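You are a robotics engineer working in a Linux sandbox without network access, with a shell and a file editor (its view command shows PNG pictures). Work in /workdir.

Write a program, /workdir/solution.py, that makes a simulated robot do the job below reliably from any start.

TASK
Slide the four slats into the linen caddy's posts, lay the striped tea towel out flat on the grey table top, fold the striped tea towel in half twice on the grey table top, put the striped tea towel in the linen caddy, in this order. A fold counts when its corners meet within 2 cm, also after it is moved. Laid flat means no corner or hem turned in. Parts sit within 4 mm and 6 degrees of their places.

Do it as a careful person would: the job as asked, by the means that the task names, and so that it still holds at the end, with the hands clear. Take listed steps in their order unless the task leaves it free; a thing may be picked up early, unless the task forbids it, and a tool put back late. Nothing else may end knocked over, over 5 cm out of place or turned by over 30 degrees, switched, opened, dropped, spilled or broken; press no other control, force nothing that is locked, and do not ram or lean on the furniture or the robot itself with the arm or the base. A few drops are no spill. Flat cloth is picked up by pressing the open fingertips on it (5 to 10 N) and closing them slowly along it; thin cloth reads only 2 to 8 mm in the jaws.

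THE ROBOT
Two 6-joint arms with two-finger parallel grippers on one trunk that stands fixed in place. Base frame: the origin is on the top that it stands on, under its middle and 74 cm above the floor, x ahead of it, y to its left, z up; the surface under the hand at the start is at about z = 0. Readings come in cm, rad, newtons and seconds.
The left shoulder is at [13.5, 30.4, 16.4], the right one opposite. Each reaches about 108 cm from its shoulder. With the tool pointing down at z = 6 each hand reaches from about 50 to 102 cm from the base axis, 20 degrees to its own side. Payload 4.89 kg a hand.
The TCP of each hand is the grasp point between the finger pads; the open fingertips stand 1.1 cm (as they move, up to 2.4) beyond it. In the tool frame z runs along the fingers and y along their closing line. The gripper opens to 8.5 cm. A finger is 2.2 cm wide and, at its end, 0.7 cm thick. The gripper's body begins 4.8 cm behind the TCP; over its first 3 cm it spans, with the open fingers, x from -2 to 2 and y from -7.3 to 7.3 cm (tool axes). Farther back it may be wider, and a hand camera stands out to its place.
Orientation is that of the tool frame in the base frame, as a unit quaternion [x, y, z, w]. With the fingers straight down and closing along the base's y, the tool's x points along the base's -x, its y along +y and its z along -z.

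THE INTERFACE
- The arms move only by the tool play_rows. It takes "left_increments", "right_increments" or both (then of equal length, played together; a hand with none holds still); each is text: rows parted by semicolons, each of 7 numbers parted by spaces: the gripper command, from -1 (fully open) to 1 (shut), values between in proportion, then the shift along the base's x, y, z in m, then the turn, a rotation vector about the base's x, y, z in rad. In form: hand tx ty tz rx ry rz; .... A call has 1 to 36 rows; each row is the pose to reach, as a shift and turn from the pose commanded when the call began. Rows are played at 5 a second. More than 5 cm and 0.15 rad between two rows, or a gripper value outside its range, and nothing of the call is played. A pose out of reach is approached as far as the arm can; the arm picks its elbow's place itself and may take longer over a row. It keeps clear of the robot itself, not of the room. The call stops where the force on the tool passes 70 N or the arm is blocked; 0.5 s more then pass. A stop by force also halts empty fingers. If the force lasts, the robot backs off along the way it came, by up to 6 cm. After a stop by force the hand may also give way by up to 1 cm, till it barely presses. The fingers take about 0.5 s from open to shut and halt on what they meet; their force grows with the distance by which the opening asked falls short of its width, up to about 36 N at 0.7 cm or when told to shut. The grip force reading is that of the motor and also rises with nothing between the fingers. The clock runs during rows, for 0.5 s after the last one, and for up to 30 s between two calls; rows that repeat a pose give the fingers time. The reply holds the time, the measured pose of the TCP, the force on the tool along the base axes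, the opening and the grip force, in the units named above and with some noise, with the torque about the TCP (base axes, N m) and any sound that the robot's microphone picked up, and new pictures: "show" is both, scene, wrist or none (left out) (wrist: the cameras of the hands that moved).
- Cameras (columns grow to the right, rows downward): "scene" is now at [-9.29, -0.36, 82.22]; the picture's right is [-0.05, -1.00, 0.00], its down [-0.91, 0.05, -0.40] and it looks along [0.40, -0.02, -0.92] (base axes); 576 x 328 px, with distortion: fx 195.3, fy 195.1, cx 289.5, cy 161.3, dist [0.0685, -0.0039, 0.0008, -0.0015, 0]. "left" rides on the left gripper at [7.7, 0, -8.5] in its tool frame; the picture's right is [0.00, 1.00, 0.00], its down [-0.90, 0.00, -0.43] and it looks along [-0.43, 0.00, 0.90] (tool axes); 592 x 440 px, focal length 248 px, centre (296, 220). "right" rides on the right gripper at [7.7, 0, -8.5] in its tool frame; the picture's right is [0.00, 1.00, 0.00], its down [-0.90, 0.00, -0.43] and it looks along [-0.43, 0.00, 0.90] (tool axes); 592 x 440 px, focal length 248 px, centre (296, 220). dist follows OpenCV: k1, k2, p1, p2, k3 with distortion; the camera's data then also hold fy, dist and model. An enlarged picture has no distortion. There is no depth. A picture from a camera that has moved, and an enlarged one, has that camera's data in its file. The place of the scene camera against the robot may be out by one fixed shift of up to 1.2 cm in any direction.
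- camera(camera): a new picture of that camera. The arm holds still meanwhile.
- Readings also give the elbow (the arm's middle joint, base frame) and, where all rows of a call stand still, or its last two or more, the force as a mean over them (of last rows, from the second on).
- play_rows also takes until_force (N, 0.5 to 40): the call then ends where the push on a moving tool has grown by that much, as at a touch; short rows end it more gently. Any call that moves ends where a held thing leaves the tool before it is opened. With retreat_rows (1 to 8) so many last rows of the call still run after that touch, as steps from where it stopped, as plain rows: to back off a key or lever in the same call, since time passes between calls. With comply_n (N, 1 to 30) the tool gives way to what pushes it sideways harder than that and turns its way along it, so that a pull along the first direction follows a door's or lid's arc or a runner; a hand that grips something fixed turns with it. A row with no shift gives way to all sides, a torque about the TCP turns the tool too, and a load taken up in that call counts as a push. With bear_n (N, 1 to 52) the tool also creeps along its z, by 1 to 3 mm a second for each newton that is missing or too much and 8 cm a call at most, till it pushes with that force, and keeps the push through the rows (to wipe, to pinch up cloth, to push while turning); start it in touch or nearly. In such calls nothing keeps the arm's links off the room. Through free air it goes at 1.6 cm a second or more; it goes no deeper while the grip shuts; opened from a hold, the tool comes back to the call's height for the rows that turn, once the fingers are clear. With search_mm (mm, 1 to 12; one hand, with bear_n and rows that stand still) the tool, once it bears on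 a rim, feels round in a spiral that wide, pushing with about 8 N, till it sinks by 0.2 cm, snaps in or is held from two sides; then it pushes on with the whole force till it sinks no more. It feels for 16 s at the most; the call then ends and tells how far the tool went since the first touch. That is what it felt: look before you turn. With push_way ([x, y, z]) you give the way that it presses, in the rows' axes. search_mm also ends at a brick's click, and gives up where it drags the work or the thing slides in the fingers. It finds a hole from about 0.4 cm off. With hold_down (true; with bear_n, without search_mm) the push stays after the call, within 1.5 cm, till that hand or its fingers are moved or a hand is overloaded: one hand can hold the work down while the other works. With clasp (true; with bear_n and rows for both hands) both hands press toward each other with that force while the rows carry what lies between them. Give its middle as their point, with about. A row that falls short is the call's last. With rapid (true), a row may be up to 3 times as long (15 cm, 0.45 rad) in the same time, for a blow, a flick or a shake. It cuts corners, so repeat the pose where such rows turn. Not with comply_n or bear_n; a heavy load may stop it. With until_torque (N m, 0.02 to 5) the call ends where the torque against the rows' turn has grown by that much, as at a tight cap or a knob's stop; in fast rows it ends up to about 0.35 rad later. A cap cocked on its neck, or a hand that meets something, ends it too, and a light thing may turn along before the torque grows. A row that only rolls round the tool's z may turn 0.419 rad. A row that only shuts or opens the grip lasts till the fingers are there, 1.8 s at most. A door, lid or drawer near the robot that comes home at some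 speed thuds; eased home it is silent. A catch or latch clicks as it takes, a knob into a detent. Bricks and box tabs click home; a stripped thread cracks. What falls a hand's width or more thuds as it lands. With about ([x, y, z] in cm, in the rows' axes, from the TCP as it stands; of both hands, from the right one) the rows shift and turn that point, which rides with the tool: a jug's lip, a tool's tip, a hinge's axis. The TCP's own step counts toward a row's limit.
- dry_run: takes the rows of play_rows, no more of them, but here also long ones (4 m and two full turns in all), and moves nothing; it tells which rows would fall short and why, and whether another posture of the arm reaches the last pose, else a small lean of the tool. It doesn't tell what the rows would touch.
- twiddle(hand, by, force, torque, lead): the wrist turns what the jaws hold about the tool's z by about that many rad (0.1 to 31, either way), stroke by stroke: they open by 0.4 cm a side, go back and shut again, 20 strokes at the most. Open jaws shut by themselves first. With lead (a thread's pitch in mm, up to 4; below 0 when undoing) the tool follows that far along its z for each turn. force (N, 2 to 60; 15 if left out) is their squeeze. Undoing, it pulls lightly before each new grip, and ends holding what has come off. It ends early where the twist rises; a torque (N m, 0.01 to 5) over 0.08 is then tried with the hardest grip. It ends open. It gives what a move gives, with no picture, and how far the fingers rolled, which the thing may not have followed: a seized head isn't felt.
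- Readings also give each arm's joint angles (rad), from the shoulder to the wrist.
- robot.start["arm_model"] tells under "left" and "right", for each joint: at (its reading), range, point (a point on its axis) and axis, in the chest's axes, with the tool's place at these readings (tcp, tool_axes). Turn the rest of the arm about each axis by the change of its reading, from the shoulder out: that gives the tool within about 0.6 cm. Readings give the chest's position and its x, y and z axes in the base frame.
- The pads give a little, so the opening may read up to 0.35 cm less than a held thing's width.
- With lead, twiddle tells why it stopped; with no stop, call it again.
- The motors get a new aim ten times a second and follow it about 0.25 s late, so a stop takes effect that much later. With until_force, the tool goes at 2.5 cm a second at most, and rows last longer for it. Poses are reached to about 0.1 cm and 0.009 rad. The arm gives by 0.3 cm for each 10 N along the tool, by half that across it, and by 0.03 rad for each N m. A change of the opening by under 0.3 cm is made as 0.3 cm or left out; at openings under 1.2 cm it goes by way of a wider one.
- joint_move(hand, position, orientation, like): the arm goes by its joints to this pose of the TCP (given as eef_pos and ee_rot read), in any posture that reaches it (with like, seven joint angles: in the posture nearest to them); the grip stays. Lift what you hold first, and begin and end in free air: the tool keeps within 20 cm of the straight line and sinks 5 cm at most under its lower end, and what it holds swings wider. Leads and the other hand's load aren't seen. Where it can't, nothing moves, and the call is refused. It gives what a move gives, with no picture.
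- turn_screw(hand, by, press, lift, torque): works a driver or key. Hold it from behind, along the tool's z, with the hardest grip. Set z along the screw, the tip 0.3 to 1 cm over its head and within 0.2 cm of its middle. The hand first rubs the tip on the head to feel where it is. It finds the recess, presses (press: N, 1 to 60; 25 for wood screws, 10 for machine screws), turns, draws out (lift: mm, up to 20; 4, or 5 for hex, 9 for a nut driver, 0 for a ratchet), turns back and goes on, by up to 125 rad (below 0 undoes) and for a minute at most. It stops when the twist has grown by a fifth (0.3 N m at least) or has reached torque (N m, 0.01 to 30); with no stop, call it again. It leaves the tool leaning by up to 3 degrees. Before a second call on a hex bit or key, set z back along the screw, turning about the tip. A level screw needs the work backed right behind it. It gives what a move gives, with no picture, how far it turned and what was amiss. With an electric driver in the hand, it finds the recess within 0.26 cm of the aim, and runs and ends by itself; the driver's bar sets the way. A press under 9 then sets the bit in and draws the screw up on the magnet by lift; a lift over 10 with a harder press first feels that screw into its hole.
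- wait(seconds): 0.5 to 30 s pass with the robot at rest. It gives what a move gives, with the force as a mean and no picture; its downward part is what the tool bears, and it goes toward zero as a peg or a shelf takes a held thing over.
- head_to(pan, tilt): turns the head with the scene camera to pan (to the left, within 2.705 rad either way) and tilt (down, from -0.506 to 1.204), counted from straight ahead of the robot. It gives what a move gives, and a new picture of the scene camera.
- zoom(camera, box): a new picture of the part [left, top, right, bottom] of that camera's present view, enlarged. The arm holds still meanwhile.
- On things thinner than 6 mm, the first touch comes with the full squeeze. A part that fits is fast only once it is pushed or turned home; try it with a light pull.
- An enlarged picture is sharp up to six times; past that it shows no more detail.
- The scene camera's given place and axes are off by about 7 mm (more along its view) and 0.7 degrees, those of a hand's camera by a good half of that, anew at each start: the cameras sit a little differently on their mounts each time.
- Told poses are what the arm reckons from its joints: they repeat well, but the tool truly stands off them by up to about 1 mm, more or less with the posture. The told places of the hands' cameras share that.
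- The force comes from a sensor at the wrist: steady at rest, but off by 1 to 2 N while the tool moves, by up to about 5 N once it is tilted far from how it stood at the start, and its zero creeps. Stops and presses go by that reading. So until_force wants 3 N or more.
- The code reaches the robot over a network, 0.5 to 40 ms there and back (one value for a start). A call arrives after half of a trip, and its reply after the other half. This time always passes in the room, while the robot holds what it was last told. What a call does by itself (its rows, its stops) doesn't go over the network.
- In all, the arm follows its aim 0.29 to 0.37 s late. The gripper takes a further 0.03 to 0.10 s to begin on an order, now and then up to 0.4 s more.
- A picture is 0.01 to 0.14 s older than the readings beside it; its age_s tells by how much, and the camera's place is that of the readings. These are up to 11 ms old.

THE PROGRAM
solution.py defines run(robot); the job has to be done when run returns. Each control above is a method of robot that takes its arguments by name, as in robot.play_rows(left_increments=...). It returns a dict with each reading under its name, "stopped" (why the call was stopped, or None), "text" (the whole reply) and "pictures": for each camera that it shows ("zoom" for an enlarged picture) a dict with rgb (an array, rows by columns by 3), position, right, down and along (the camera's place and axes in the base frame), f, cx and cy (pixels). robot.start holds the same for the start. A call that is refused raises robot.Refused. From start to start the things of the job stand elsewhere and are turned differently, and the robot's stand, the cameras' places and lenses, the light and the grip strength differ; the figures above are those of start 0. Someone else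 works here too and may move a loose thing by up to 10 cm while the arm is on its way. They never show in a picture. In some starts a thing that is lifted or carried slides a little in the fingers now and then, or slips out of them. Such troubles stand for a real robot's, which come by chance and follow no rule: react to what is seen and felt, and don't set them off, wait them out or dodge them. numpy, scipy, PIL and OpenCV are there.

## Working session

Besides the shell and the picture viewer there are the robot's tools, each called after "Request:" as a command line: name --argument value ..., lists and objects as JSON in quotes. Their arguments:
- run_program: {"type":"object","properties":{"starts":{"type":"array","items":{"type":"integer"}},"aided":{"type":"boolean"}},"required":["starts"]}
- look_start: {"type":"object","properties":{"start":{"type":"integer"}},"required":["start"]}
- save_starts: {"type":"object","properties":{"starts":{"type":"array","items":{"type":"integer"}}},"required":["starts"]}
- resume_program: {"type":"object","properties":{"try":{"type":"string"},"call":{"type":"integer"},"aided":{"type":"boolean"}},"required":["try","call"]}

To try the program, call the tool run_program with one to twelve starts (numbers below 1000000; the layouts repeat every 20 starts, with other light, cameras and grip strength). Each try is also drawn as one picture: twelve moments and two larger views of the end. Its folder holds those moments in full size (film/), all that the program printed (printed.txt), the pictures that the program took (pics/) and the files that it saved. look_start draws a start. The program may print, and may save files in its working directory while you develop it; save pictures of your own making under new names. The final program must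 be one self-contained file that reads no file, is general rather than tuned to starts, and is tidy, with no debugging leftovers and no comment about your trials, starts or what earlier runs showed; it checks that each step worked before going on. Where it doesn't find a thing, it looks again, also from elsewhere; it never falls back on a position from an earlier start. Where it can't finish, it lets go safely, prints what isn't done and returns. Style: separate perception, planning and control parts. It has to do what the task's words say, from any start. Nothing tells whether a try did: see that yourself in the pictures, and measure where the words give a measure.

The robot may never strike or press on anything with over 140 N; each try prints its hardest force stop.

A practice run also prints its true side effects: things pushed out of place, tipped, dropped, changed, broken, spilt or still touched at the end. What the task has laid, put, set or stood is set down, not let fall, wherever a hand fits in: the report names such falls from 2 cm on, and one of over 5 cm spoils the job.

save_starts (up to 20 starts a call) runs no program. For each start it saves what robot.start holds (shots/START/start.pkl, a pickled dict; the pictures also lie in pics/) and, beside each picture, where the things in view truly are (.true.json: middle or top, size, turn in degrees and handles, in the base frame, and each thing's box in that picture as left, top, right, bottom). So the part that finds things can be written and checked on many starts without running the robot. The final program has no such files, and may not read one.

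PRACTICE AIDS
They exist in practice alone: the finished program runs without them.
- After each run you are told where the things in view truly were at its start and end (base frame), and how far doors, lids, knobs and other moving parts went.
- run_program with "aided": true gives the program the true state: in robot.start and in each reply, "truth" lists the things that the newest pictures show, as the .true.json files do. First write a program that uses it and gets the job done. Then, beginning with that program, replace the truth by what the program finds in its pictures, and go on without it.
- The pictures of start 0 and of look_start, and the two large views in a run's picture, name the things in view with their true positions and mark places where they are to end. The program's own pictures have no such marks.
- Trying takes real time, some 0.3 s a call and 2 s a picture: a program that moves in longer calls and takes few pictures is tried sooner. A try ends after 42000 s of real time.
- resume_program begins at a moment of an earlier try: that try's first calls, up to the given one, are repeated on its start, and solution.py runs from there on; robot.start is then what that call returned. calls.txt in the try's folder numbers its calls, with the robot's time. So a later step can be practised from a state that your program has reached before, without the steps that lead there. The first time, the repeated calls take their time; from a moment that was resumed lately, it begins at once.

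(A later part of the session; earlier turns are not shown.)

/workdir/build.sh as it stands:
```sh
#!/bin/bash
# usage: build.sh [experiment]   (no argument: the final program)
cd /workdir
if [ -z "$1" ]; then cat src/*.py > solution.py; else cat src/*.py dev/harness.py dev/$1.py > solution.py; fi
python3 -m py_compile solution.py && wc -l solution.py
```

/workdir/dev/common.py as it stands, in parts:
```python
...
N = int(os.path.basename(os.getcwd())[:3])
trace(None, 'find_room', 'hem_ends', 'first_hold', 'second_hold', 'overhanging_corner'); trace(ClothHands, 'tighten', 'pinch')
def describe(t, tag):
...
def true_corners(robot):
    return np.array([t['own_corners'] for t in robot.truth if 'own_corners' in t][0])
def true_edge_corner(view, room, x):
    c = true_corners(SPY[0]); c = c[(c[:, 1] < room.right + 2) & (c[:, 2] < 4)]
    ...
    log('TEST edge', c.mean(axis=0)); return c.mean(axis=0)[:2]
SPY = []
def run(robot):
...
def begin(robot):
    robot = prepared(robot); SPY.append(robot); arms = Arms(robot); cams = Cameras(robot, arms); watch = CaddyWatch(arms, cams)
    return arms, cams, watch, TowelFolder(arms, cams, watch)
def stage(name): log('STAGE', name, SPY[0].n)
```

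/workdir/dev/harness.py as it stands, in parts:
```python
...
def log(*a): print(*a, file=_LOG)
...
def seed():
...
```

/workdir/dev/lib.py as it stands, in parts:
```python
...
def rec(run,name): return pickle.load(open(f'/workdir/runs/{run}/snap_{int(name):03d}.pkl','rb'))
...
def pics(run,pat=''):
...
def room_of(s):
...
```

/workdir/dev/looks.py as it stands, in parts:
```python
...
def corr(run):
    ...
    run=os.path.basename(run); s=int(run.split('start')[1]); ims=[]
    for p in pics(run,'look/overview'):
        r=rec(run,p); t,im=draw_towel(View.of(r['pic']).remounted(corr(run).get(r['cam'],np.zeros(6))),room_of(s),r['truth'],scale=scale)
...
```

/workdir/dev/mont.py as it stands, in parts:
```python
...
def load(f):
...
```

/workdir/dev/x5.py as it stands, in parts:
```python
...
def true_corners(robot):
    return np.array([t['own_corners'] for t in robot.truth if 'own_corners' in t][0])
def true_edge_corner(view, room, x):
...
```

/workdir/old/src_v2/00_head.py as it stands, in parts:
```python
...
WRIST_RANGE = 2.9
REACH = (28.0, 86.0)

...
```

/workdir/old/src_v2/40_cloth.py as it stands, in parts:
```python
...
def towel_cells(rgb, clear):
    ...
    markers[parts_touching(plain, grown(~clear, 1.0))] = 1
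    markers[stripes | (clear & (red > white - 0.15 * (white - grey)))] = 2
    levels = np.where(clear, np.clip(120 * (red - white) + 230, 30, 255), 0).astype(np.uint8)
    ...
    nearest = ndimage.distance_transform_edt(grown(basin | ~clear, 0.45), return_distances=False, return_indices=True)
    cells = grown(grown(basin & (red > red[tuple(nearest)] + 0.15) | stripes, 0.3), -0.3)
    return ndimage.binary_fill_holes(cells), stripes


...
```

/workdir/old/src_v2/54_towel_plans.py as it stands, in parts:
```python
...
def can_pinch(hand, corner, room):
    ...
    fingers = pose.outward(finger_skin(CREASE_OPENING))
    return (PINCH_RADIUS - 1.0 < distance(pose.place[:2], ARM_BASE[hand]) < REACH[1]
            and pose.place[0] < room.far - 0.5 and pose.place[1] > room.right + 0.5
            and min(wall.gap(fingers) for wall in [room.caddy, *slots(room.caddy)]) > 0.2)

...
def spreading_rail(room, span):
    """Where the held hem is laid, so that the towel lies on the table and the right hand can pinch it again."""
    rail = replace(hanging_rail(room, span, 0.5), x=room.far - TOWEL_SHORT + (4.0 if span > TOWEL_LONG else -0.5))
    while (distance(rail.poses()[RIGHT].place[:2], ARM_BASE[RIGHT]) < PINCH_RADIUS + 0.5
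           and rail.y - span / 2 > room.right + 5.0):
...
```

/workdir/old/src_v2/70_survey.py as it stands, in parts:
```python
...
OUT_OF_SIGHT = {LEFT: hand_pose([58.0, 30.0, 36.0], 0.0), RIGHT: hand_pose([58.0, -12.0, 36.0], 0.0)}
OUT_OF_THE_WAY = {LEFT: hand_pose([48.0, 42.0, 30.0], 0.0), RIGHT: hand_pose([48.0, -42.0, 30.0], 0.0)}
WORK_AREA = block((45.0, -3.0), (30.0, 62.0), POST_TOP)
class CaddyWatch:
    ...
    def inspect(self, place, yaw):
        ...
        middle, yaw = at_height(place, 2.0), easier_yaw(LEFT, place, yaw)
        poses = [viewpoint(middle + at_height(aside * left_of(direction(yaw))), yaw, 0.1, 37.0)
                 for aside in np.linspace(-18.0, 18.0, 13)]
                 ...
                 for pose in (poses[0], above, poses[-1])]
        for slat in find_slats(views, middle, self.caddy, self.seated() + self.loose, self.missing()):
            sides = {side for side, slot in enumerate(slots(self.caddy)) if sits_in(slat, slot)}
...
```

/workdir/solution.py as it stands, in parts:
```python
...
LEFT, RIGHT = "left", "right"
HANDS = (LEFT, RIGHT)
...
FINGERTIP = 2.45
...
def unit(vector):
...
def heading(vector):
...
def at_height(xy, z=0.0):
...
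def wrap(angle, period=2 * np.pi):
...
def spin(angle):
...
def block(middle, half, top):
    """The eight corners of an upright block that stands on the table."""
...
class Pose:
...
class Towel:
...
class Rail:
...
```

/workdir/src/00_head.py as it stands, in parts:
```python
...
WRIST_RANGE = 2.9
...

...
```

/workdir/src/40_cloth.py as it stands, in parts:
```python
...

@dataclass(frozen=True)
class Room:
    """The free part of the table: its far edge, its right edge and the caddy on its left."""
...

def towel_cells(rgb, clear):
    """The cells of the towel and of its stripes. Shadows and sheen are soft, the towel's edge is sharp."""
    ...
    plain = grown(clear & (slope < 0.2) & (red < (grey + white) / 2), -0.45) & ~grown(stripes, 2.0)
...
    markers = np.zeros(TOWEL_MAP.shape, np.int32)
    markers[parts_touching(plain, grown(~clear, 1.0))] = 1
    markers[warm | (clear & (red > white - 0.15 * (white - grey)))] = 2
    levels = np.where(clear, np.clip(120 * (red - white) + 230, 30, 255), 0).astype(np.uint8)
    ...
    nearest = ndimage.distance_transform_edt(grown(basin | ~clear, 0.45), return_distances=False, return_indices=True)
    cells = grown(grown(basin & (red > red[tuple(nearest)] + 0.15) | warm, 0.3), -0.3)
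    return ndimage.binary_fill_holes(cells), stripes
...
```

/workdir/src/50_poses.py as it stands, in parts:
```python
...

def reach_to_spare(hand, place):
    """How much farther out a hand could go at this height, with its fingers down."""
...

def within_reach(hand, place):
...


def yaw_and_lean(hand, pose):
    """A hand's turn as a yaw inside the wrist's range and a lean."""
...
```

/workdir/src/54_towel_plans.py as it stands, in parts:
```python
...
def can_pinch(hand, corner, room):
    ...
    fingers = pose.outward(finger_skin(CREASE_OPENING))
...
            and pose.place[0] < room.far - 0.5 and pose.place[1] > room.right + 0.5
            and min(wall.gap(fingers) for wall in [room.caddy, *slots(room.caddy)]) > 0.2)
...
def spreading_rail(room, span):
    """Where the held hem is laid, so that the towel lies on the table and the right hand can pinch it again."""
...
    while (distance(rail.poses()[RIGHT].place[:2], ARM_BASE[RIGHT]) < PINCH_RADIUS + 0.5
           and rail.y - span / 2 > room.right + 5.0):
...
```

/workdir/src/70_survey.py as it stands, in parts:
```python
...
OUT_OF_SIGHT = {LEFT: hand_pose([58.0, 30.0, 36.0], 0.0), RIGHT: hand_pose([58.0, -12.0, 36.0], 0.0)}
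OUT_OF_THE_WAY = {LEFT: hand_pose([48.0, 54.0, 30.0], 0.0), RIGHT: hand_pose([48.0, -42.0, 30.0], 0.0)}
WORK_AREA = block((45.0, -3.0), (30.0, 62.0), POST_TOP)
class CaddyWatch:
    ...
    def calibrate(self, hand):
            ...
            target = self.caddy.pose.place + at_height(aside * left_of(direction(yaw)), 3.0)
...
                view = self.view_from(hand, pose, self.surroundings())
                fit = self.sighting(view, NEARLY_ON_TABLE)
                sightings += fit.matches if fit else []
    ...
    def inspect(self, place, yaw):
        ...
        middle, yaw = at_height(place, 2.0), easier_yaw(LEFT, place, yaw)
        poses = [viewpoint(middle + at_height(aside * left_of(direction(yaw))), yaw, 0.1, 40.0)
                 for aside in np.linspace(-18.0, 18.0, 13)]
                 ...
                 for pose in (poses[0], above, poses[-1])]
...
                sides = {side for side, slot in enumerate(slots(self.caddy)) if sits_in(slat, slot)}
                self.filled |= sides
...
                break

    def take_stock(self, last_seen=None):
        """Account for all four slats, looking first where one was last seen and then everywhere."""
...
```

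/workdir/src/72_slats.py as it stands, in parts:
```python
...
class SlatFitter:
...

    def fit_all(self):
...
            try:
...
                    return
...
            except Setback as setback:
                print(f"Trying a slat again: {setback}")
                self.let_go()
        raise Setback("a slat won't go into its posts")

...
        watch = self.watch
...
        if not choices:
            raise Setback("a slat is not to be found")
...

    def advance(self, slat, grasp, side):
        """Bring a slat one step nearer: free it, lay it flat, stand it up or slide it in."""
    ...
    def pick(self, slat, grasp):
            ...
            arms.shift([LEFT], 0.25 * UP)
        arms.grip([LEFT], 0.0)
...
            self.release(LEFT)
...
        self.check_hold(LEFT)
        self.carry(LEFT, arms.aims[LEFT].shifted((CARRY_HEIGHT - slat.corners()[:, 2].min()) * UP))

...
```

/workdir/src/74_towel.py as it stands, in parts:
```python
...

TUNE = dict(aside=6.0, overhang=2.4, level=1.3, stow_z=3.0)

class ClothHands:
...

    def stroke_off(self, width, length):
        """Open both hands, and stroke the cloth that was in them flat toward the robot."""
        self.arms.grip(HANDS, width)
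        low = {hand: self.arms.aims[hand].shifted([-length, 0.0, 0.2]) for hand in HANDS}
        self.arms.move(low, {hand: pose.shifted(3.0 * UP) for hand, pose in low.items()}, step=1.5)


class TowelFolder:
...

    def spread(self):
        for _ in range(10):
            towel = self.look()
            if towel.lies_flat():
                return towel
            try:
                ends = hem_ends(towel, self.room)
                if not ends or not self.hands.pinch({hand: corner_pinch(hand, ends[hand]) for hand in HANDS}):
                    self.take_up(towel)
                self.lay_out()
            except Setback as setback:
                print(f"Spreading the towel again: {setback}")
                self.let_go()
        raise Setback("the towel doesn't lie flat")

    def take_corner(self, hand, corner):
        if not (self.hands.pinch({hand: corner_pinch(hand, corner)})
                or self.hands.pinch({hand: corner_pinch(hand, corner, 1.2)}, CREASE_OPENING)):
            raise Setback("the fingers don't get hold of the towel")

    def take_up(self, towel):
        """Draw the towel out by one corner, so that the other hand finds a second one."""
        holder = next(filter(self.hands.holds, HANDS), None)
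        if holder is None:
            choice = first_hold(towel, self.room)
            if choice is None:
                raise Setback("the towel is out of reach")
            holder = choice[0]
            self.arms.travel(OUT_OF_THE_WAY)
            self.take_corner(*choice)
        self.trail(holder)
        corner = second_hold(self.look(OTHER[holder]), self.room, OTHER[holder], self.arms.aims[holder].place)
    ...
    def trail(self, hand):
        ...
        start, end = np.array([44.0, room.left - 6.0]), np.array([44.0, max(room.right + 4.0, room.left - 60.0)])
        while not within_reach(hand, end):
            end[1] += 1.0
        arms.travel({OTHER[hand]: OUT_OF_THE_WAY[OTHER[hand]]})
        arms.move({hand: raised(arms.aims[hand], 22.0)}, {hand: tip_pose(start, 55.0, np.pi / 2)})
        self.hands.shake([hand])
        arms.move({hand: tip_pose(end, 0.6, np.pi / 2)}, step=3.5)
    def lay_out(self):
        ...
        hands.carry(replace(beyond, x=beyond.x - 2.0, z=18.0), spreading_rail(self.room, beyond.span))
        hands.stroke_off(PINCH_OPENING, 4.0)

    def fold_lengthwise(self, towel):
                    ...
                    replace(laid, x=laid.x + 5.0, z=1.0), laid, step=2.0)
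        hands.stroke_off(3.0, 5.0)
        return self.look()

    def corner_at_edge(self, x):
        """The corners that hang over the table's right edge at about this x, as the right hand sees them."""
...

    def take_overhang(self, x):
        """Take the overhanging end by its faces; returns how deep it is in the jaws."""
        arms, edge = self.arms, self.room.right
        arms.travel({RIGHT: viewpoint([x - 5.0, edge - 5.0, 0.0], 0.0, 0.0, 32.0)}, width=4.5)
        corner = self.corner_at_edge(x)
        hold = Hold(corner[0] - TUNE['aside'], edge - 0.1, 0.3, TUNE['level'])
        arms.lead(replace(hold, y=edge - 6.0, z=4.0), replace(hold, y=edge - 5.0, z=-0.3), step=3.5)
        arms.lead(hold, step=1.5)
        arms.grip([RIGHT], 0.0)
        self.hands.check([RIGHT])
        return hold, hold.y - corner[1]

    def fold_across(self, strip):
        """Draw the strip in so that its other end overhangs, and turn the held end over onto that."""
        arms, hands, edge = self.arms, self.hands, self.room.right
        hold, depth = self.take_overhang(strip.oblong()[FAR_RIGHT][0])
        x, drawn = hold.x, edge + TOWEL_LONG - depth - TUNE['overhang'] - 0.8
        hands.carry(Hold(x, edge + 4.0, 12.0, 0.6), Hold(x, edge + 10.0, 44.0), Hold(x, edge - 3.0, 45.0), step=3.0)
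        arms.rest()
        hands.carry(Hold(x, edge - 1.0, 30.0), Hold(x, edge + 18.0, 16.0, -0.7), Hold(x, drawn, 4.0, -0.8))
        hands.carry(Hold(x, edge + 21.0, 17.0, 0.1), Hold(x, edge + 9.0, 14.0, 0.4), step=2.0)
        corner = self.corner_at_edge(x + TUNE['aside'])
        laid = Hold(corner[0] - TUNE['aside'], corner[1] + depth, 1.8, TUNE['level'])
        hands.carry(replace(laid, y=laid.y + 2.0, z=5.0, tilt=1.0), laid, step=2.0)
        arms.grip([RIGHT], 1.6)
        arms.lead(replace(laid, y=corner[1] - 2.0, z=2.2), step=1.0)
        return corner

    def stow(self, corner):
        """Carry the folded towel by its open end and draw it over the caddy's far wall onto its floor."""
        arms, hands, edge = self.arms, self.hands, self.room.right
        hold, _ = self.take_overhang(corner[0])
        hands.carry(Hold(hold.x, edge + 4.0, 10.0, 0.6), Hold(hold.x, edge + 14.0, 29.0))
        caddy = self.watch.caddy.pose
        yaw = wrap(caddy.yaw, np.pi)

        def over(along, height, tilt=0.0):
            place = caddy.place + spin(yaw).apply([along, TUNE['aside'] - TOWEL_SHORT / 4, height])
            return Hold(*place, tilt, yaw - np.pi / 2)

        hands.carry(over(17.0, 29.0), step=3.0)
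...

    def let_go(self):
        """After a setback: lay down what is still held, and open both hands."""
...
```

```bash
cd /workdir; mkdir -p old/src_v2; cp src/* old/src_v2/; python3 - <<'EOF'
import re
def sub(p,a,b,n=1):
    s=open(p).read(); assert a in s,(p,a); open(p,'w').write(s.replace(a,b) if n==0 else s.replace(a,b,n))
def between(p,a,b,new):
    s=open(p).read(); i=s.index(a); j=s.index(b,i); open(p,'w').write(s[:i]+new+s[j:])
# reach
between('src/50_poses.py','def within_reach','def reach_to_spare','')
sub('src/50_poses.py','def yaw_and_lean','''def within_reach(hand, place):
    return distance(place[:2], ARM_BASE[hand]) > LEAST_REACH and reach_to_spare(hand, place) > 1.5


def yaw_and_lean''')
sub('src/00_head.py','REACH = (28.0, 86.0)','LEAST_REACH = 28.0')
sub('src/54_towel_plans.py','''    return (PINCH_RADIUS - 1.0 < distance(pose.place[:2], ARM_BASE[hand]) < REACH[1]
''','''    return (distance(pose.place[:2], ARM_BASE[hand]) > PINCH_RADIUS - 1.0 and within_reach(hand, pose.place + 8.0 * UP)
''')
sub('src/54_towel_plans.py','''    rail = replace(hanging_rail(room, span, 0.5), x=room.far - TOWEL_SHORT + (4.0 if span > TOWEL_LONG else -0.5))
''','''    rail = replace(hanging_rail(room, span, 0.5), x=room.far - TOWEL_SHORT - 0.5)
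    if span > TOWEL_LONG:
        rail = replace(rail, x=min(rail.x + 4.0, 37.0))
''')
# survey
between('src/70_survey.py','            if (len(sightings) < 4 and','                fit = self.sighting(view, NEARLY','''            pose = viewpoint(target, yaw, 0.1, 36.0)
            if (len(sightings) < 4 and within_reach(hand, pose.place)
                    and distance(pose.place, OUT_OF_THE_WAY[OTHER[hand]].place) > 20.0):
                view = self.view_from(hand, pose, self.surroundings())
''')
sub('src/70_survey.py','hand_pose([48.0, 42.0, 30.0], 0.0)','hand_pose([48.0, 54.0, 30.0], 0.0)')
sub('src/70_survey.py','yaw, 0.1, 37.0)','yaw, 0.1, 40.0)')
between('src/70_survey.py','        for slat in find_slats(views','    def take_stock','''        while self.missing():
            found = find_slats(views, middle, self.caddy, self.seated() + self.loose, self.missing())
            known = len(self.filled) + len(self.loose)
            for slat in found:
                sides = {side for side, slot in enumerate(slots(self.caddy)) if sits_in(slat, slot)}
                self.filled |= sides
                self.loose += [] if sides or slat_length(slat) not in self.missing() else [slat]
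            if len(self.filled) + len(self.loose) == known:
                break

''')
# slats
between('src/72_slats.py','    def fit_all','    def advance','''    def fit_all(self):
        for _ in range(20):
            try:
                self.watch.take_stock(self.last_seen)
                if len(self.watch.filled) == 4:
                    return
                self.advance(*self.next_slat())
            except Setback as setback:
                print(f"Trying a slat again: {setback}")
                self.let_go()
        raise Setback("a slat won't go into its posts")

    def next_slat(self):
        """The loose slat that is nearest to the caddy, the way to take it and the side for it."""
        watch = self.watch
        choices = [(slat, side) for slat in watch.loose for side, slot in enumerate(slots(watch.caddy))
                   if side not in watch.filled and slat_length(slot) == slat_length(slat)]
        if not choices:
            raise Setback("a slat is not to be found")
        slat, side = min(choices, key=lambda choice: distance(choice[0].pose.place, watch.caddy.pose.place))
        return slat, slat_grasp(slat, watch.beside(slat)), side

''')
sub('src/72_slats.py','''        arms.grip([LEFT], 0.0)
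        self.check_hold(LEFT)
''','''        arms.grip([LEFT], 0.0)
        if arms.opening(LEFT) > grasp.span + 0.6:
            self.release(LEFT)
            raise Setback("the fingers have closed on more than the slat")
        self.check_hold(LEFT)
''')
# cloth
sub('src/40_cloth.py','''    markers = np.zeros(TOWEL_MAP.shape, np.int32)
''','''    warm = clear & (tone[..., WARMTH] > 0.13) & grown(stripes, 3.2) & ~grown(stripes, 0.45) | stripes
    markers = np.zeros(TOWEL_MAP.shape, np.int32)
''')
sub('src/40_cloth.py','markers[stripes | (clear','markers[warm | (clear')
sub('src/40_cloth.py','+ 0.15) | stripes, 0.3), -0.3)','+ 0.15) | warm, 0.3), -0.3)')
EOF
cat > dev/t17.py <<'EOF'
from looks import *
new=towel_cells
s=open('/workdir/old/src_v2/40_cloth.py').read(); exec(s[s.index('def towel_cells'):s.index('@dataclass(frozen=True)\nclass Corner')]); old=towel_cells
tot=np.zeros((2,4))
for run in sys.argv[1:]:
    run=os.path.basename(run); room=room_of(int(run.split('start')[1]))
    for p in pics(run,'look/overview'):
        r=rec(run,p); v=View.of(r['pic']).remounted(corr(run).get(r['cam'],np.zeros(6))); C=[np.array(t['own_corners']) for t in r['truth'] if 'own_corners' in t]
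        if not C: continue
        res=[]
        for f in (old,new):
            import lib; lib.towel_cells=f; t=Towel.seen_in(v,room)
            d=[np.linalg.norm(C[0][:,:2]-c.place,axis=1).min() for c in t.corners if c.is_true]
            res.append((sum(x<1.3 for x in d),sum(x>=1.3 for x in d),int(t.lies_flat()),t.area))
        tot+=res
        if res[0][:3]!=res[1][:3] or abs(res[0][3]-res[1][3])>25: print(run,p,res)
print(tot)
EOF
cd dev; time python3 t17.py ../runs/056_* ../runs/015_*
```

```text
056_start43 193 [(np.int64(2), np.int64(0), 0, np.float64(843.5475)), (np.int64(3), np.int64(0), 0, np.float64(844.605))]
056_start44 186 [(np.int64(2), np.int64(0), 0, np.float64(810.8325)), (np.int64(3), np.int64(0), 0, np.float64(812.43))]
056_start47 321 [(np.int64(3), np.int64(0), 0, np.float64(1441.9575)), (np.int64(4), np.int64(0), 1, np.float64(1447.605))]
056_start47 345 [(np.int64(3), np.int64(0), 0, np.float64(1438.065)), (np.int64(4), np.int64(0), 1, np.float64(1461.8925))]
056_start47 366 [(np.int64(3), np.int64(0), 0, np.float64(1453.5449999999998)), (np.int64(4), np.int64(0), 1, np.float64(1461.8474999999999))]
056_start47 389 [(np.int64(3), np.int64(0), 0, np.float64(1452.1725)), (np.int64(4), np.int64(0), 1, np.float64(1460.5874999999999))]
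056_start47 410 [(np.int64(2), np.int64(0), 0, np.float64(1450.53)), (np.int64(4), np.int64(0), 1, np.float64(1457.82))]
056_start47 430 [(np.int64(2), np.int64(0), 0, np.float64(1448.6174999999998)), (np.int64(4), np.int64(0), 1, np.float64(1460.1599999999999))]
056_start47 454 [(np.int64(3), np.int64(0), 0, np.float64(1453.4099999999999)), (np.int64(4), np.int64(0), 1, np.float64(1461.9375))]
056_start48 182 [(0, 0, 0, np.float64(646.8299999999999)), (np.int64(1), np.int64(0), 0, np.float64(650.115))]
056_start54 219 [(np.int64(2), np.int64(0), 0, np.float64(829.5525)), (np.int64(1), np.int64(0), 0, np.float64(830.0925))]
056_start54 360 [(np.int64(2), np.int64(0), 0, np.float64(860.2875)), (np.int64(2), np.int64(1), 0, np.float64(861.3449999999999))]
015_start0 063 [(np.int64(2), np.int64(0), 0, np.float64(630.135)), (np.int64(1), np.int64(0), 0, np.float64(637.965))]
015_start0 087 [(np.int64(2), np.int64(0), 0, np.float64(1413.3374999999999)), (np.int64(3), np.int64(0), 0, np.float64(1435.095))]
015_start3 030 [(np.int64(2), np.int64(0), 0, np.float64(297.8325)), (np.int64(1), np.int64(0), 0, np.float64(310.8375))]
015_start3 052 [(np.int64(1), np.int64(0), 0, np.float64(604.3725)), (np.int64(1), np.int64(0), 0, np.float64(629.73))]
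015_start3 182 [(0, 0, 0, np.float64(520.7624999999999)), (0, 0, 0, np.float64(546.03))]
015_start7 110 [(0, 0, 0, np.float64(435.87)), (np.int64(1), np.int64(0), 0, np.float64(604.845))]
[[  202.       29.       11.    96735.667]
 [  213.       30.       18.    97484.85 ]]
real	0m42.713s
user	1m3.301s
sys	0m3.603s
```

```bash
cd /workdir; cat > dev/ed.py <<'EOF'
def sub(p,a,b,n=1):
    p='/workdir/'+p; s=open(p).read(); assert a in s,(p,a); open(p,'w').write(s.replace(a,b) if n==0 else s.replace(a,b,n))
def between(p,a,b,new):
    p='/workdir/'+p; s=open(p).read(); i=s.index(a); j=s.index(b,i) if b else len(s); open(p,'w').write(s[:i]+new+s[j:])
def append(p,t): open('/workdir/'+p,'a').write(t)
EOF
cd dev; python3 - <<'EOF'
from ed import *
T='src/74_towel.py'
sub(T,"TUNE = dict(aside=6.0, overhang=2.4, level=1.3, stow_z=3.0)","TUNE = dict(aside=4.0, overhang=2.4, level=1.3, sway=0.0)\n\n\ndef peek(tag=''):\n    pass")
sub(T,'''        low = {hand: self.arms.aims[hand].shifted([-length, 0.0, 0.2]) for hand in HANDS}
        self.arms.move(low, {hand: pose.shifted(3.0 * UP) for hand, pose in low.items()}, step=1.5)
''','''        low = replace(Rail.of(self.arms.aims), z=height + tip_reach(width) - FINGERTIP)
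        self.arms.lead(low, replace(low, x=low.x - length), replace(low, x=low.x - length, z=4.0), step=1.5)
''')
sub(T,"def stroke_off(self, width, length):","def stroke_off(self, width, length, height):")
sub(T,"hands.stroke_off(PINCH_OPENING, 4.0)","hands.stroke_off(PINCH_OPENING, 4.5, 0.4)")
sub(T,"hands.stroke_off(3.0, 5.0)","hands.stroke_off(3.0, 5.0, 0.85)")
between(T,"    def spread(self):","    def take_corner",'''    def spread(self):
        for _ in range(14):
            towel = self.look()
            if towel.lies_flat():
                return towel
            try:
                ends = hem_ends(towel, self.room)
                if ends:
                    self.take_hem(ends)
                else:
                    self.take_up(towel)
                self.lay_out()
            except Setback as setback:
                print(f"Spreading the towel again: {setback}")
                self.let_go()
        raise Setback("the towel doesn't lie flat")

    def take_hem(self, ends):
        self.hands.pinch({hand: corner_pinch(hand, ends[hand]) for hand in HANDS})
        for hand in HANDS:
            if not self.hands.holds(hand):
                self.take_corner(hand, ends[hand])

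''')
between(T,"        holder = next(filter(self.hands.holds","        self.trail(holder)",'''        choice = first_hold(towel, self.room)
        if choice is None:
            raise Setback("the towel is out of reach")
        holder = choice[0]
        self.arms.travel(OUT_OF_THE_WAY)
        self.take_corner(*choice)
''')
sub(T,"while not within_reach(hand, end):","while not within_reach(hand, at_height(end, CLEAR_HEIGHT)):")
between(T,"    def corner_at_edge","    def let_go",'''    def take_overhang(self, x):
        """Take what hangs over the table's right edge by its faces; returns how deep it is in the jaws."""
        arms, edge = self.arms, self.room.right
        arms.travel(Hold(x, edge - 10.0, 11.0, 0.75).poses(), width=4.5)
        arms.rest()
        view = self.cameras.look(RIGHT, block((x - 2.0, edge), (12.0, 6.0), -4.0))
        overhang = overhang_in(view, self.room, x)
        hold = Hold(x, edge - 0.1, 0.3, TUNE['level'])
        arms.lead(replace(hold, y=edge - 5.0, z=-0.3), step=3.5)
        arms.lead(hold, step=1.5)
        arms.grip([RIGHT], 0.0)
        self.hands.check([RIGHT])
        peek('gripped')
        return hold, overhang - 0.1

    def fold_across(self, strip):
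        """Turn the overhanging end of the strip over onto its other end."""
        arms, corners = self.arms, strip.oblong()
        hold, depth = self.take_overhang(corners[FAR_RIGHT][0] - 0.5 - TUNE['aside'])
        laid = Hold(corners[FAR_LEFT][0] - 0.1 - TUNE['aside'], corners[FAR_LEFT][1] - 0.5 - depth, 1.6, -1.05)

        def on_the_way(part, height, tilt, sway=0.0):
            return Hold(hold.x + part * (laid.x - hold.x) + sway, hold.y + part * (laid.y - hold.y), height, tilt)

        self.hands.carry(on_the_way(0.2, 10.0, 0.6), on_the_way(0.5, 18.5, 0.0, TUNE['sway']))
        peek('top')
        self.hands.carry(on_the_way(0.8, 13.0, -0.5, TUNE['sway']), on_the_way(0.96, 5.0, -1.0, TUNE['sway'] / 2), laid, step=2.0)
        peek('laid')
        arms.grip([RIGHT], 1.6)
        arms.lead(replace(laid, y=laid.y + depth + 2.0), step=1.0)
        arms.lead(replace(laid, y=laid.y + depth + 3.0, z=10.0))
        return self.look()

    def slide_to_edge(self, pack):
        """Slide the folded towel under two fingertips until its fold stands out over the table's right edge."""
        arms, corners = self.arms, pack.oblong()
        along = unit(corners[[NEAR_LEFT, FAR_LEFT]].sum(axis=0) - corners[[NEAR_RIGHT, FAR_RIGHT]].sum(axis=0))
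        place = corners[[NEAR_RIGHT, FAR_RIGHT]].mean(axis=0) + 5.0 * along
        arms.travel({RIGHT: tip_pose(place, 2.0, heading(along))}, width=7.5)
        self.hands.touch(RIGHT)
        goal = hand_pose([place[0], self.room.right + 5.0 - 2.8, arms.aims[RIGHT].place[2]], np.pi / 2)
        arms.follow(straight_paths(arms.aims, {RIGHT: goal}, 1.2), bear_n=4.0)
        arms.aims[RIGHT] = arms.pose(RIGHT)
        return place[0]

    def stow(self, pack):
        """Carry the folded towel by its fold and draw it over the caddy's near wall onto its floor."""
        arms, hands, edge = self.arms, self.hands, self.room.right
        hold, depth = self.take_overhang(self.slide_to_edge(pack))
        hands.carry(Hold(hold.x, edge + 5.0, 10.0, 0.6), Hold(hold.x, edge + 12.0, 29.0))
        peek('hanging')
        caddy = self.watch.caddy.pose
        yaw = wrap(caddy.yaw, np.pi)

        def over(along, height, tilt=0.0):
            return Hold(*caddy.place + spin(yaw).apply([along, 0.0, height]), tilt, yaw + np.pi / 2)

        hands.carry(over(-18.0, 29.0), step=3.0)
        arms.rest()
        hands.carry(over(-17.0, 23.0), over(-7.0, 19.0, 0.3), over(0.0, 12.0, 0.5), step=2.0)
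        peek('wall')
        hands.carry(over(3.0, 7.0, 0.5), over(7.0, 3.5, 0.3), over(9.0, 2.4, 0.15), step=1.5)
        peek('in')
        arms.grip([RIGHT], 2.0)
        arms.lead(over(10.2, 3.8, 0.1), over(10.2, 10.0), step=1.5)

''')
between('dev/common.py','def true_edge_corner','SPY = []','''def true_overhang(view, room, x):
    c = true_corners(SPY[0]); c = c[(c[:, 1] < room.right + 2) & (c[:, 2] < 4)]
    if not len(c): return 2.8
    o = np.sign(room.right - c[:, 1]) * np.hypot(room.right - c[:, 1], 1.1 * np.minimum(c[:, 2] - 0.1, 0))
    log('TEST overhang', o); return o.mean()
def peek(tag=''):
    s = SPY[0]; p = np.array(s.last['right_eef_pos']); log('TEST', tag, Hold.of({RIGHT: Pose(p, Rotation.from_quat(s.last['right_ee_rot']))}).poses()[RIGHT].outward(FINGERTIP * UP), s.last['right_opening'])
    SPY[1].look('scene', np.r_[block(p - [3, 0, 0], (15, 18), 0), [p + [0, 0, 5]]])
''')
sub('dev/common.py',"    return arms, cams, watch,","    SPY.append(cams)\n    return arms, cams, watch,")
sub('dev/common.py',"'overhanging_corner'","'overhang_in'")
open('y1.py','w').write('''overhang_in = true_overhang
T0 = time.time()
def closeups(f, place):
    f.watch.view_from(RIGHT, viewpoint(at_height(place - [3, 3]), 0.0, 0.15, 28.0), block(place - [3, 3], (7, 8), 0))
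    f.watch.view_from(LEFT, viewpoint(at_height(place - [3, 1]), -np.pi / 2, -0.75, 30.0), block(place - [3, 1], (7, 5), 2))
def go(robot):
    arms, cams, watch, f = begin(robot)
    TUNE['aside'] = [2.3, 3.8, 5.3][seed() % 3]; TUNE['sway'] = [0.0, -4.0][seed() // 3 % 2]; log('TEST', TUNE)
    arms.grip(HANDS, 2.2)
    watch.search(); watch.calibrate(LEFT); watch.calibrate(RIGHT)
    for h in HANDS: log('CORR', h, *cams.corrections[h])
    SlatFitter(arms, cams, watch).fit_all(); log('CADDY', *watch.caddy.pose.place, watch.caddy.pose.yaw); stage('slats')
    lay = f.lay_out
    def timed():
        if time.time() - T0 > 22 * 60: raise SystemError('too slow')
        lay()
    f.lay_out = timed
    t = f.spread(); stage('flat')
    t = f.fold_lengthwise(t); stage('fold1'); closeups(f, t.oblong()[FAR_LEFT]); arms.travel(OUT_OF_THE_WAY)
    t = f.fold_across(t); stage('fold2'); closeups(f, t.oblong()[FAR_LEFT]); arms.travel(OUT_OF_THE_WAY)
    f.stow(t); watch.view_from(RIGHT, viewpoint(watch.caddy.pose.place, 0.0, 0.1, 42.0), watch.surroundings()); stage('stowed')
    watch.check_slats(); print('filled', watch.filled)
''')
open('../build.sh','w').write('''#!/bin/bash
# usage: build.sh [experiment]   (no argument: the final program)
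cd /workdir
if [ -z "$1" ]; then cat src/*.py > solution.py; else cat src/*.py dev/harness.py dev/common.py dev/$1.py > solution.py; fi
python3 -m py_compile solution.py && wc -l solution.py
''')
open('smoke.py','w').write('''from looks import *
import lib
class Fake:
    class Refused(Exception): pass
    def __init__(s):
        s.start=pickle.load(open('/workdir/shots/2/start.pkl','rb')); s.r={k:v for k,v in s.start.items() if k!='pictures'}; s.r['text']=''; s.r['stopped']=None; s.t=0
    def play_rows(s,**kw):
        for h in HANDS:
            if h+'_increments' in kw:
                R=np.array([r.split() for r in kw[h+'_increments'].split(';')],float); assert len(R)<=36 and np.abs(R[:,0]).max()<=1
                D=np.diff(np.r_[np.zeros((1,7)),R],axis=0); rot=Rotation.from_rotvec(np.r_[np.zeros((1,3)),R[:,4:]])
                assert np.linalg.norm(D[:,1:4],axis=1).max()<=.05 and (rot[1:]*rot[:-1].inv()).magnitude().max()<=.15,'step'
                s.r[h+'_eef_pos']=list(np.array(s.r[h+'_eef_pos'])+100*R[-1,1:4]); s.r[h+'_ee_rot']=list((rot[-1]*Rotation.from_quat(s.r[h+'_ee_rot'])).as_quat()); s.r[h+'_opening']=max((1-R[-1,0])*4.25,.3)
                if reach_to_spare(h,np.array(s.r[h+'_eef_pos']))<0: print('far',h,s.r[h+'_eef_pos'])
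        s.t+=len(R)*.2+.7; return dict(s.r)
    def wait(s,seconds): s.t+=seconds+.5; return dict(s.r)
def towel(run,p):
    r=rec(run,p); return Towel.seen_in(View.of(r['pic']).remounted(corr(run)[r['cam']]),room_of(int(run.split('start')[1])))
if __name__=='__main__':
  for run,ps in (('056_start43',(218,239,258)),('056_start44',(235,254,273))):
    rb=Fake(); arms=Arms(rb); cams=Cameras(rb,arms); cams.look=lambda *a:None; w=CaddyWatch(arms,cams); f=TowelFolder(arms,cams,w); f.room=room_of(int(run[-2:])); w.caddy=f.room.caddy
    f.hands.touch=lambda h: arms.shift([h],-1.5*UP); f.hands.tighten=lambda s:42.5; f.look=lambda *a:None; lib.overhang_in=lambda *a:2.4
    T=[towel(run,p) for p in ps]
    f.take_hem(hem_ends(T[0],f.room)); f.lay_out(); print(rb.t); f.fold_lengthwise(T[0]); print(rb.t); f.fold_across(T[1]); print(rb.t); f.stow(T[2]); print(rb.t, arms.aims[RIGHT].place)
    f.trail(LEFT); f.trail(RIGHT); f.let_go()
''')
EOF
python3 smoke.py; cd ..; ./build.sh y1; python3 -m pyflakes solution.py 2>/dev/null | head
```

```text
32.4
60.89999999999999
88.59999999999998
134.3 [56.898  7.922 12.45 ]
far left [np.float64(44.001000000000005), np.float64(-9.905999999999999), np.float64(57.45)]
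far left [np.float64(44.001000000000005), np.float64(-9.905999999999999), np.float64(57.45)]
1865 solution.py
Traceback (most recent call last):
  File "/workdir/dev/smoke.py", line 25, in <module>
    f.trail(LEFT); f.trail(RIGHT); f.let_go()
    ~~~~~~~^^^^^^
  File "/workdir/src/74_towel.py", line 150, in trail
    self.hands.shake([hand])
    ~~~~~~~~~~~~~~~~^^^^^^^^
  File "/workdir/src/74_towel.py", line 68, in shake
    self.check(hands)
    ~~~~~~~~~~^^^^^^^
  File "/workdir/src/74_towel.py", line 25, in check
    raise Setback("the towel is not in the fingers")
lib.Setback: the towel is not in the fingers
```

```bash
cd /workdir/dev; python3 - <<'EOF'
from ed import *
sub('src/74_towel.py','''            end[1] += 1.0
''','''            end[1] += 1.0
        while reach_to_spare(hand, at_height(start, 58.0)) < 0.0 and start[0] > 25.0:
            start[0] -= 1.0
''')
EOF
cd ..; ./build.sh y1
```

```text
1867 solution.py
```

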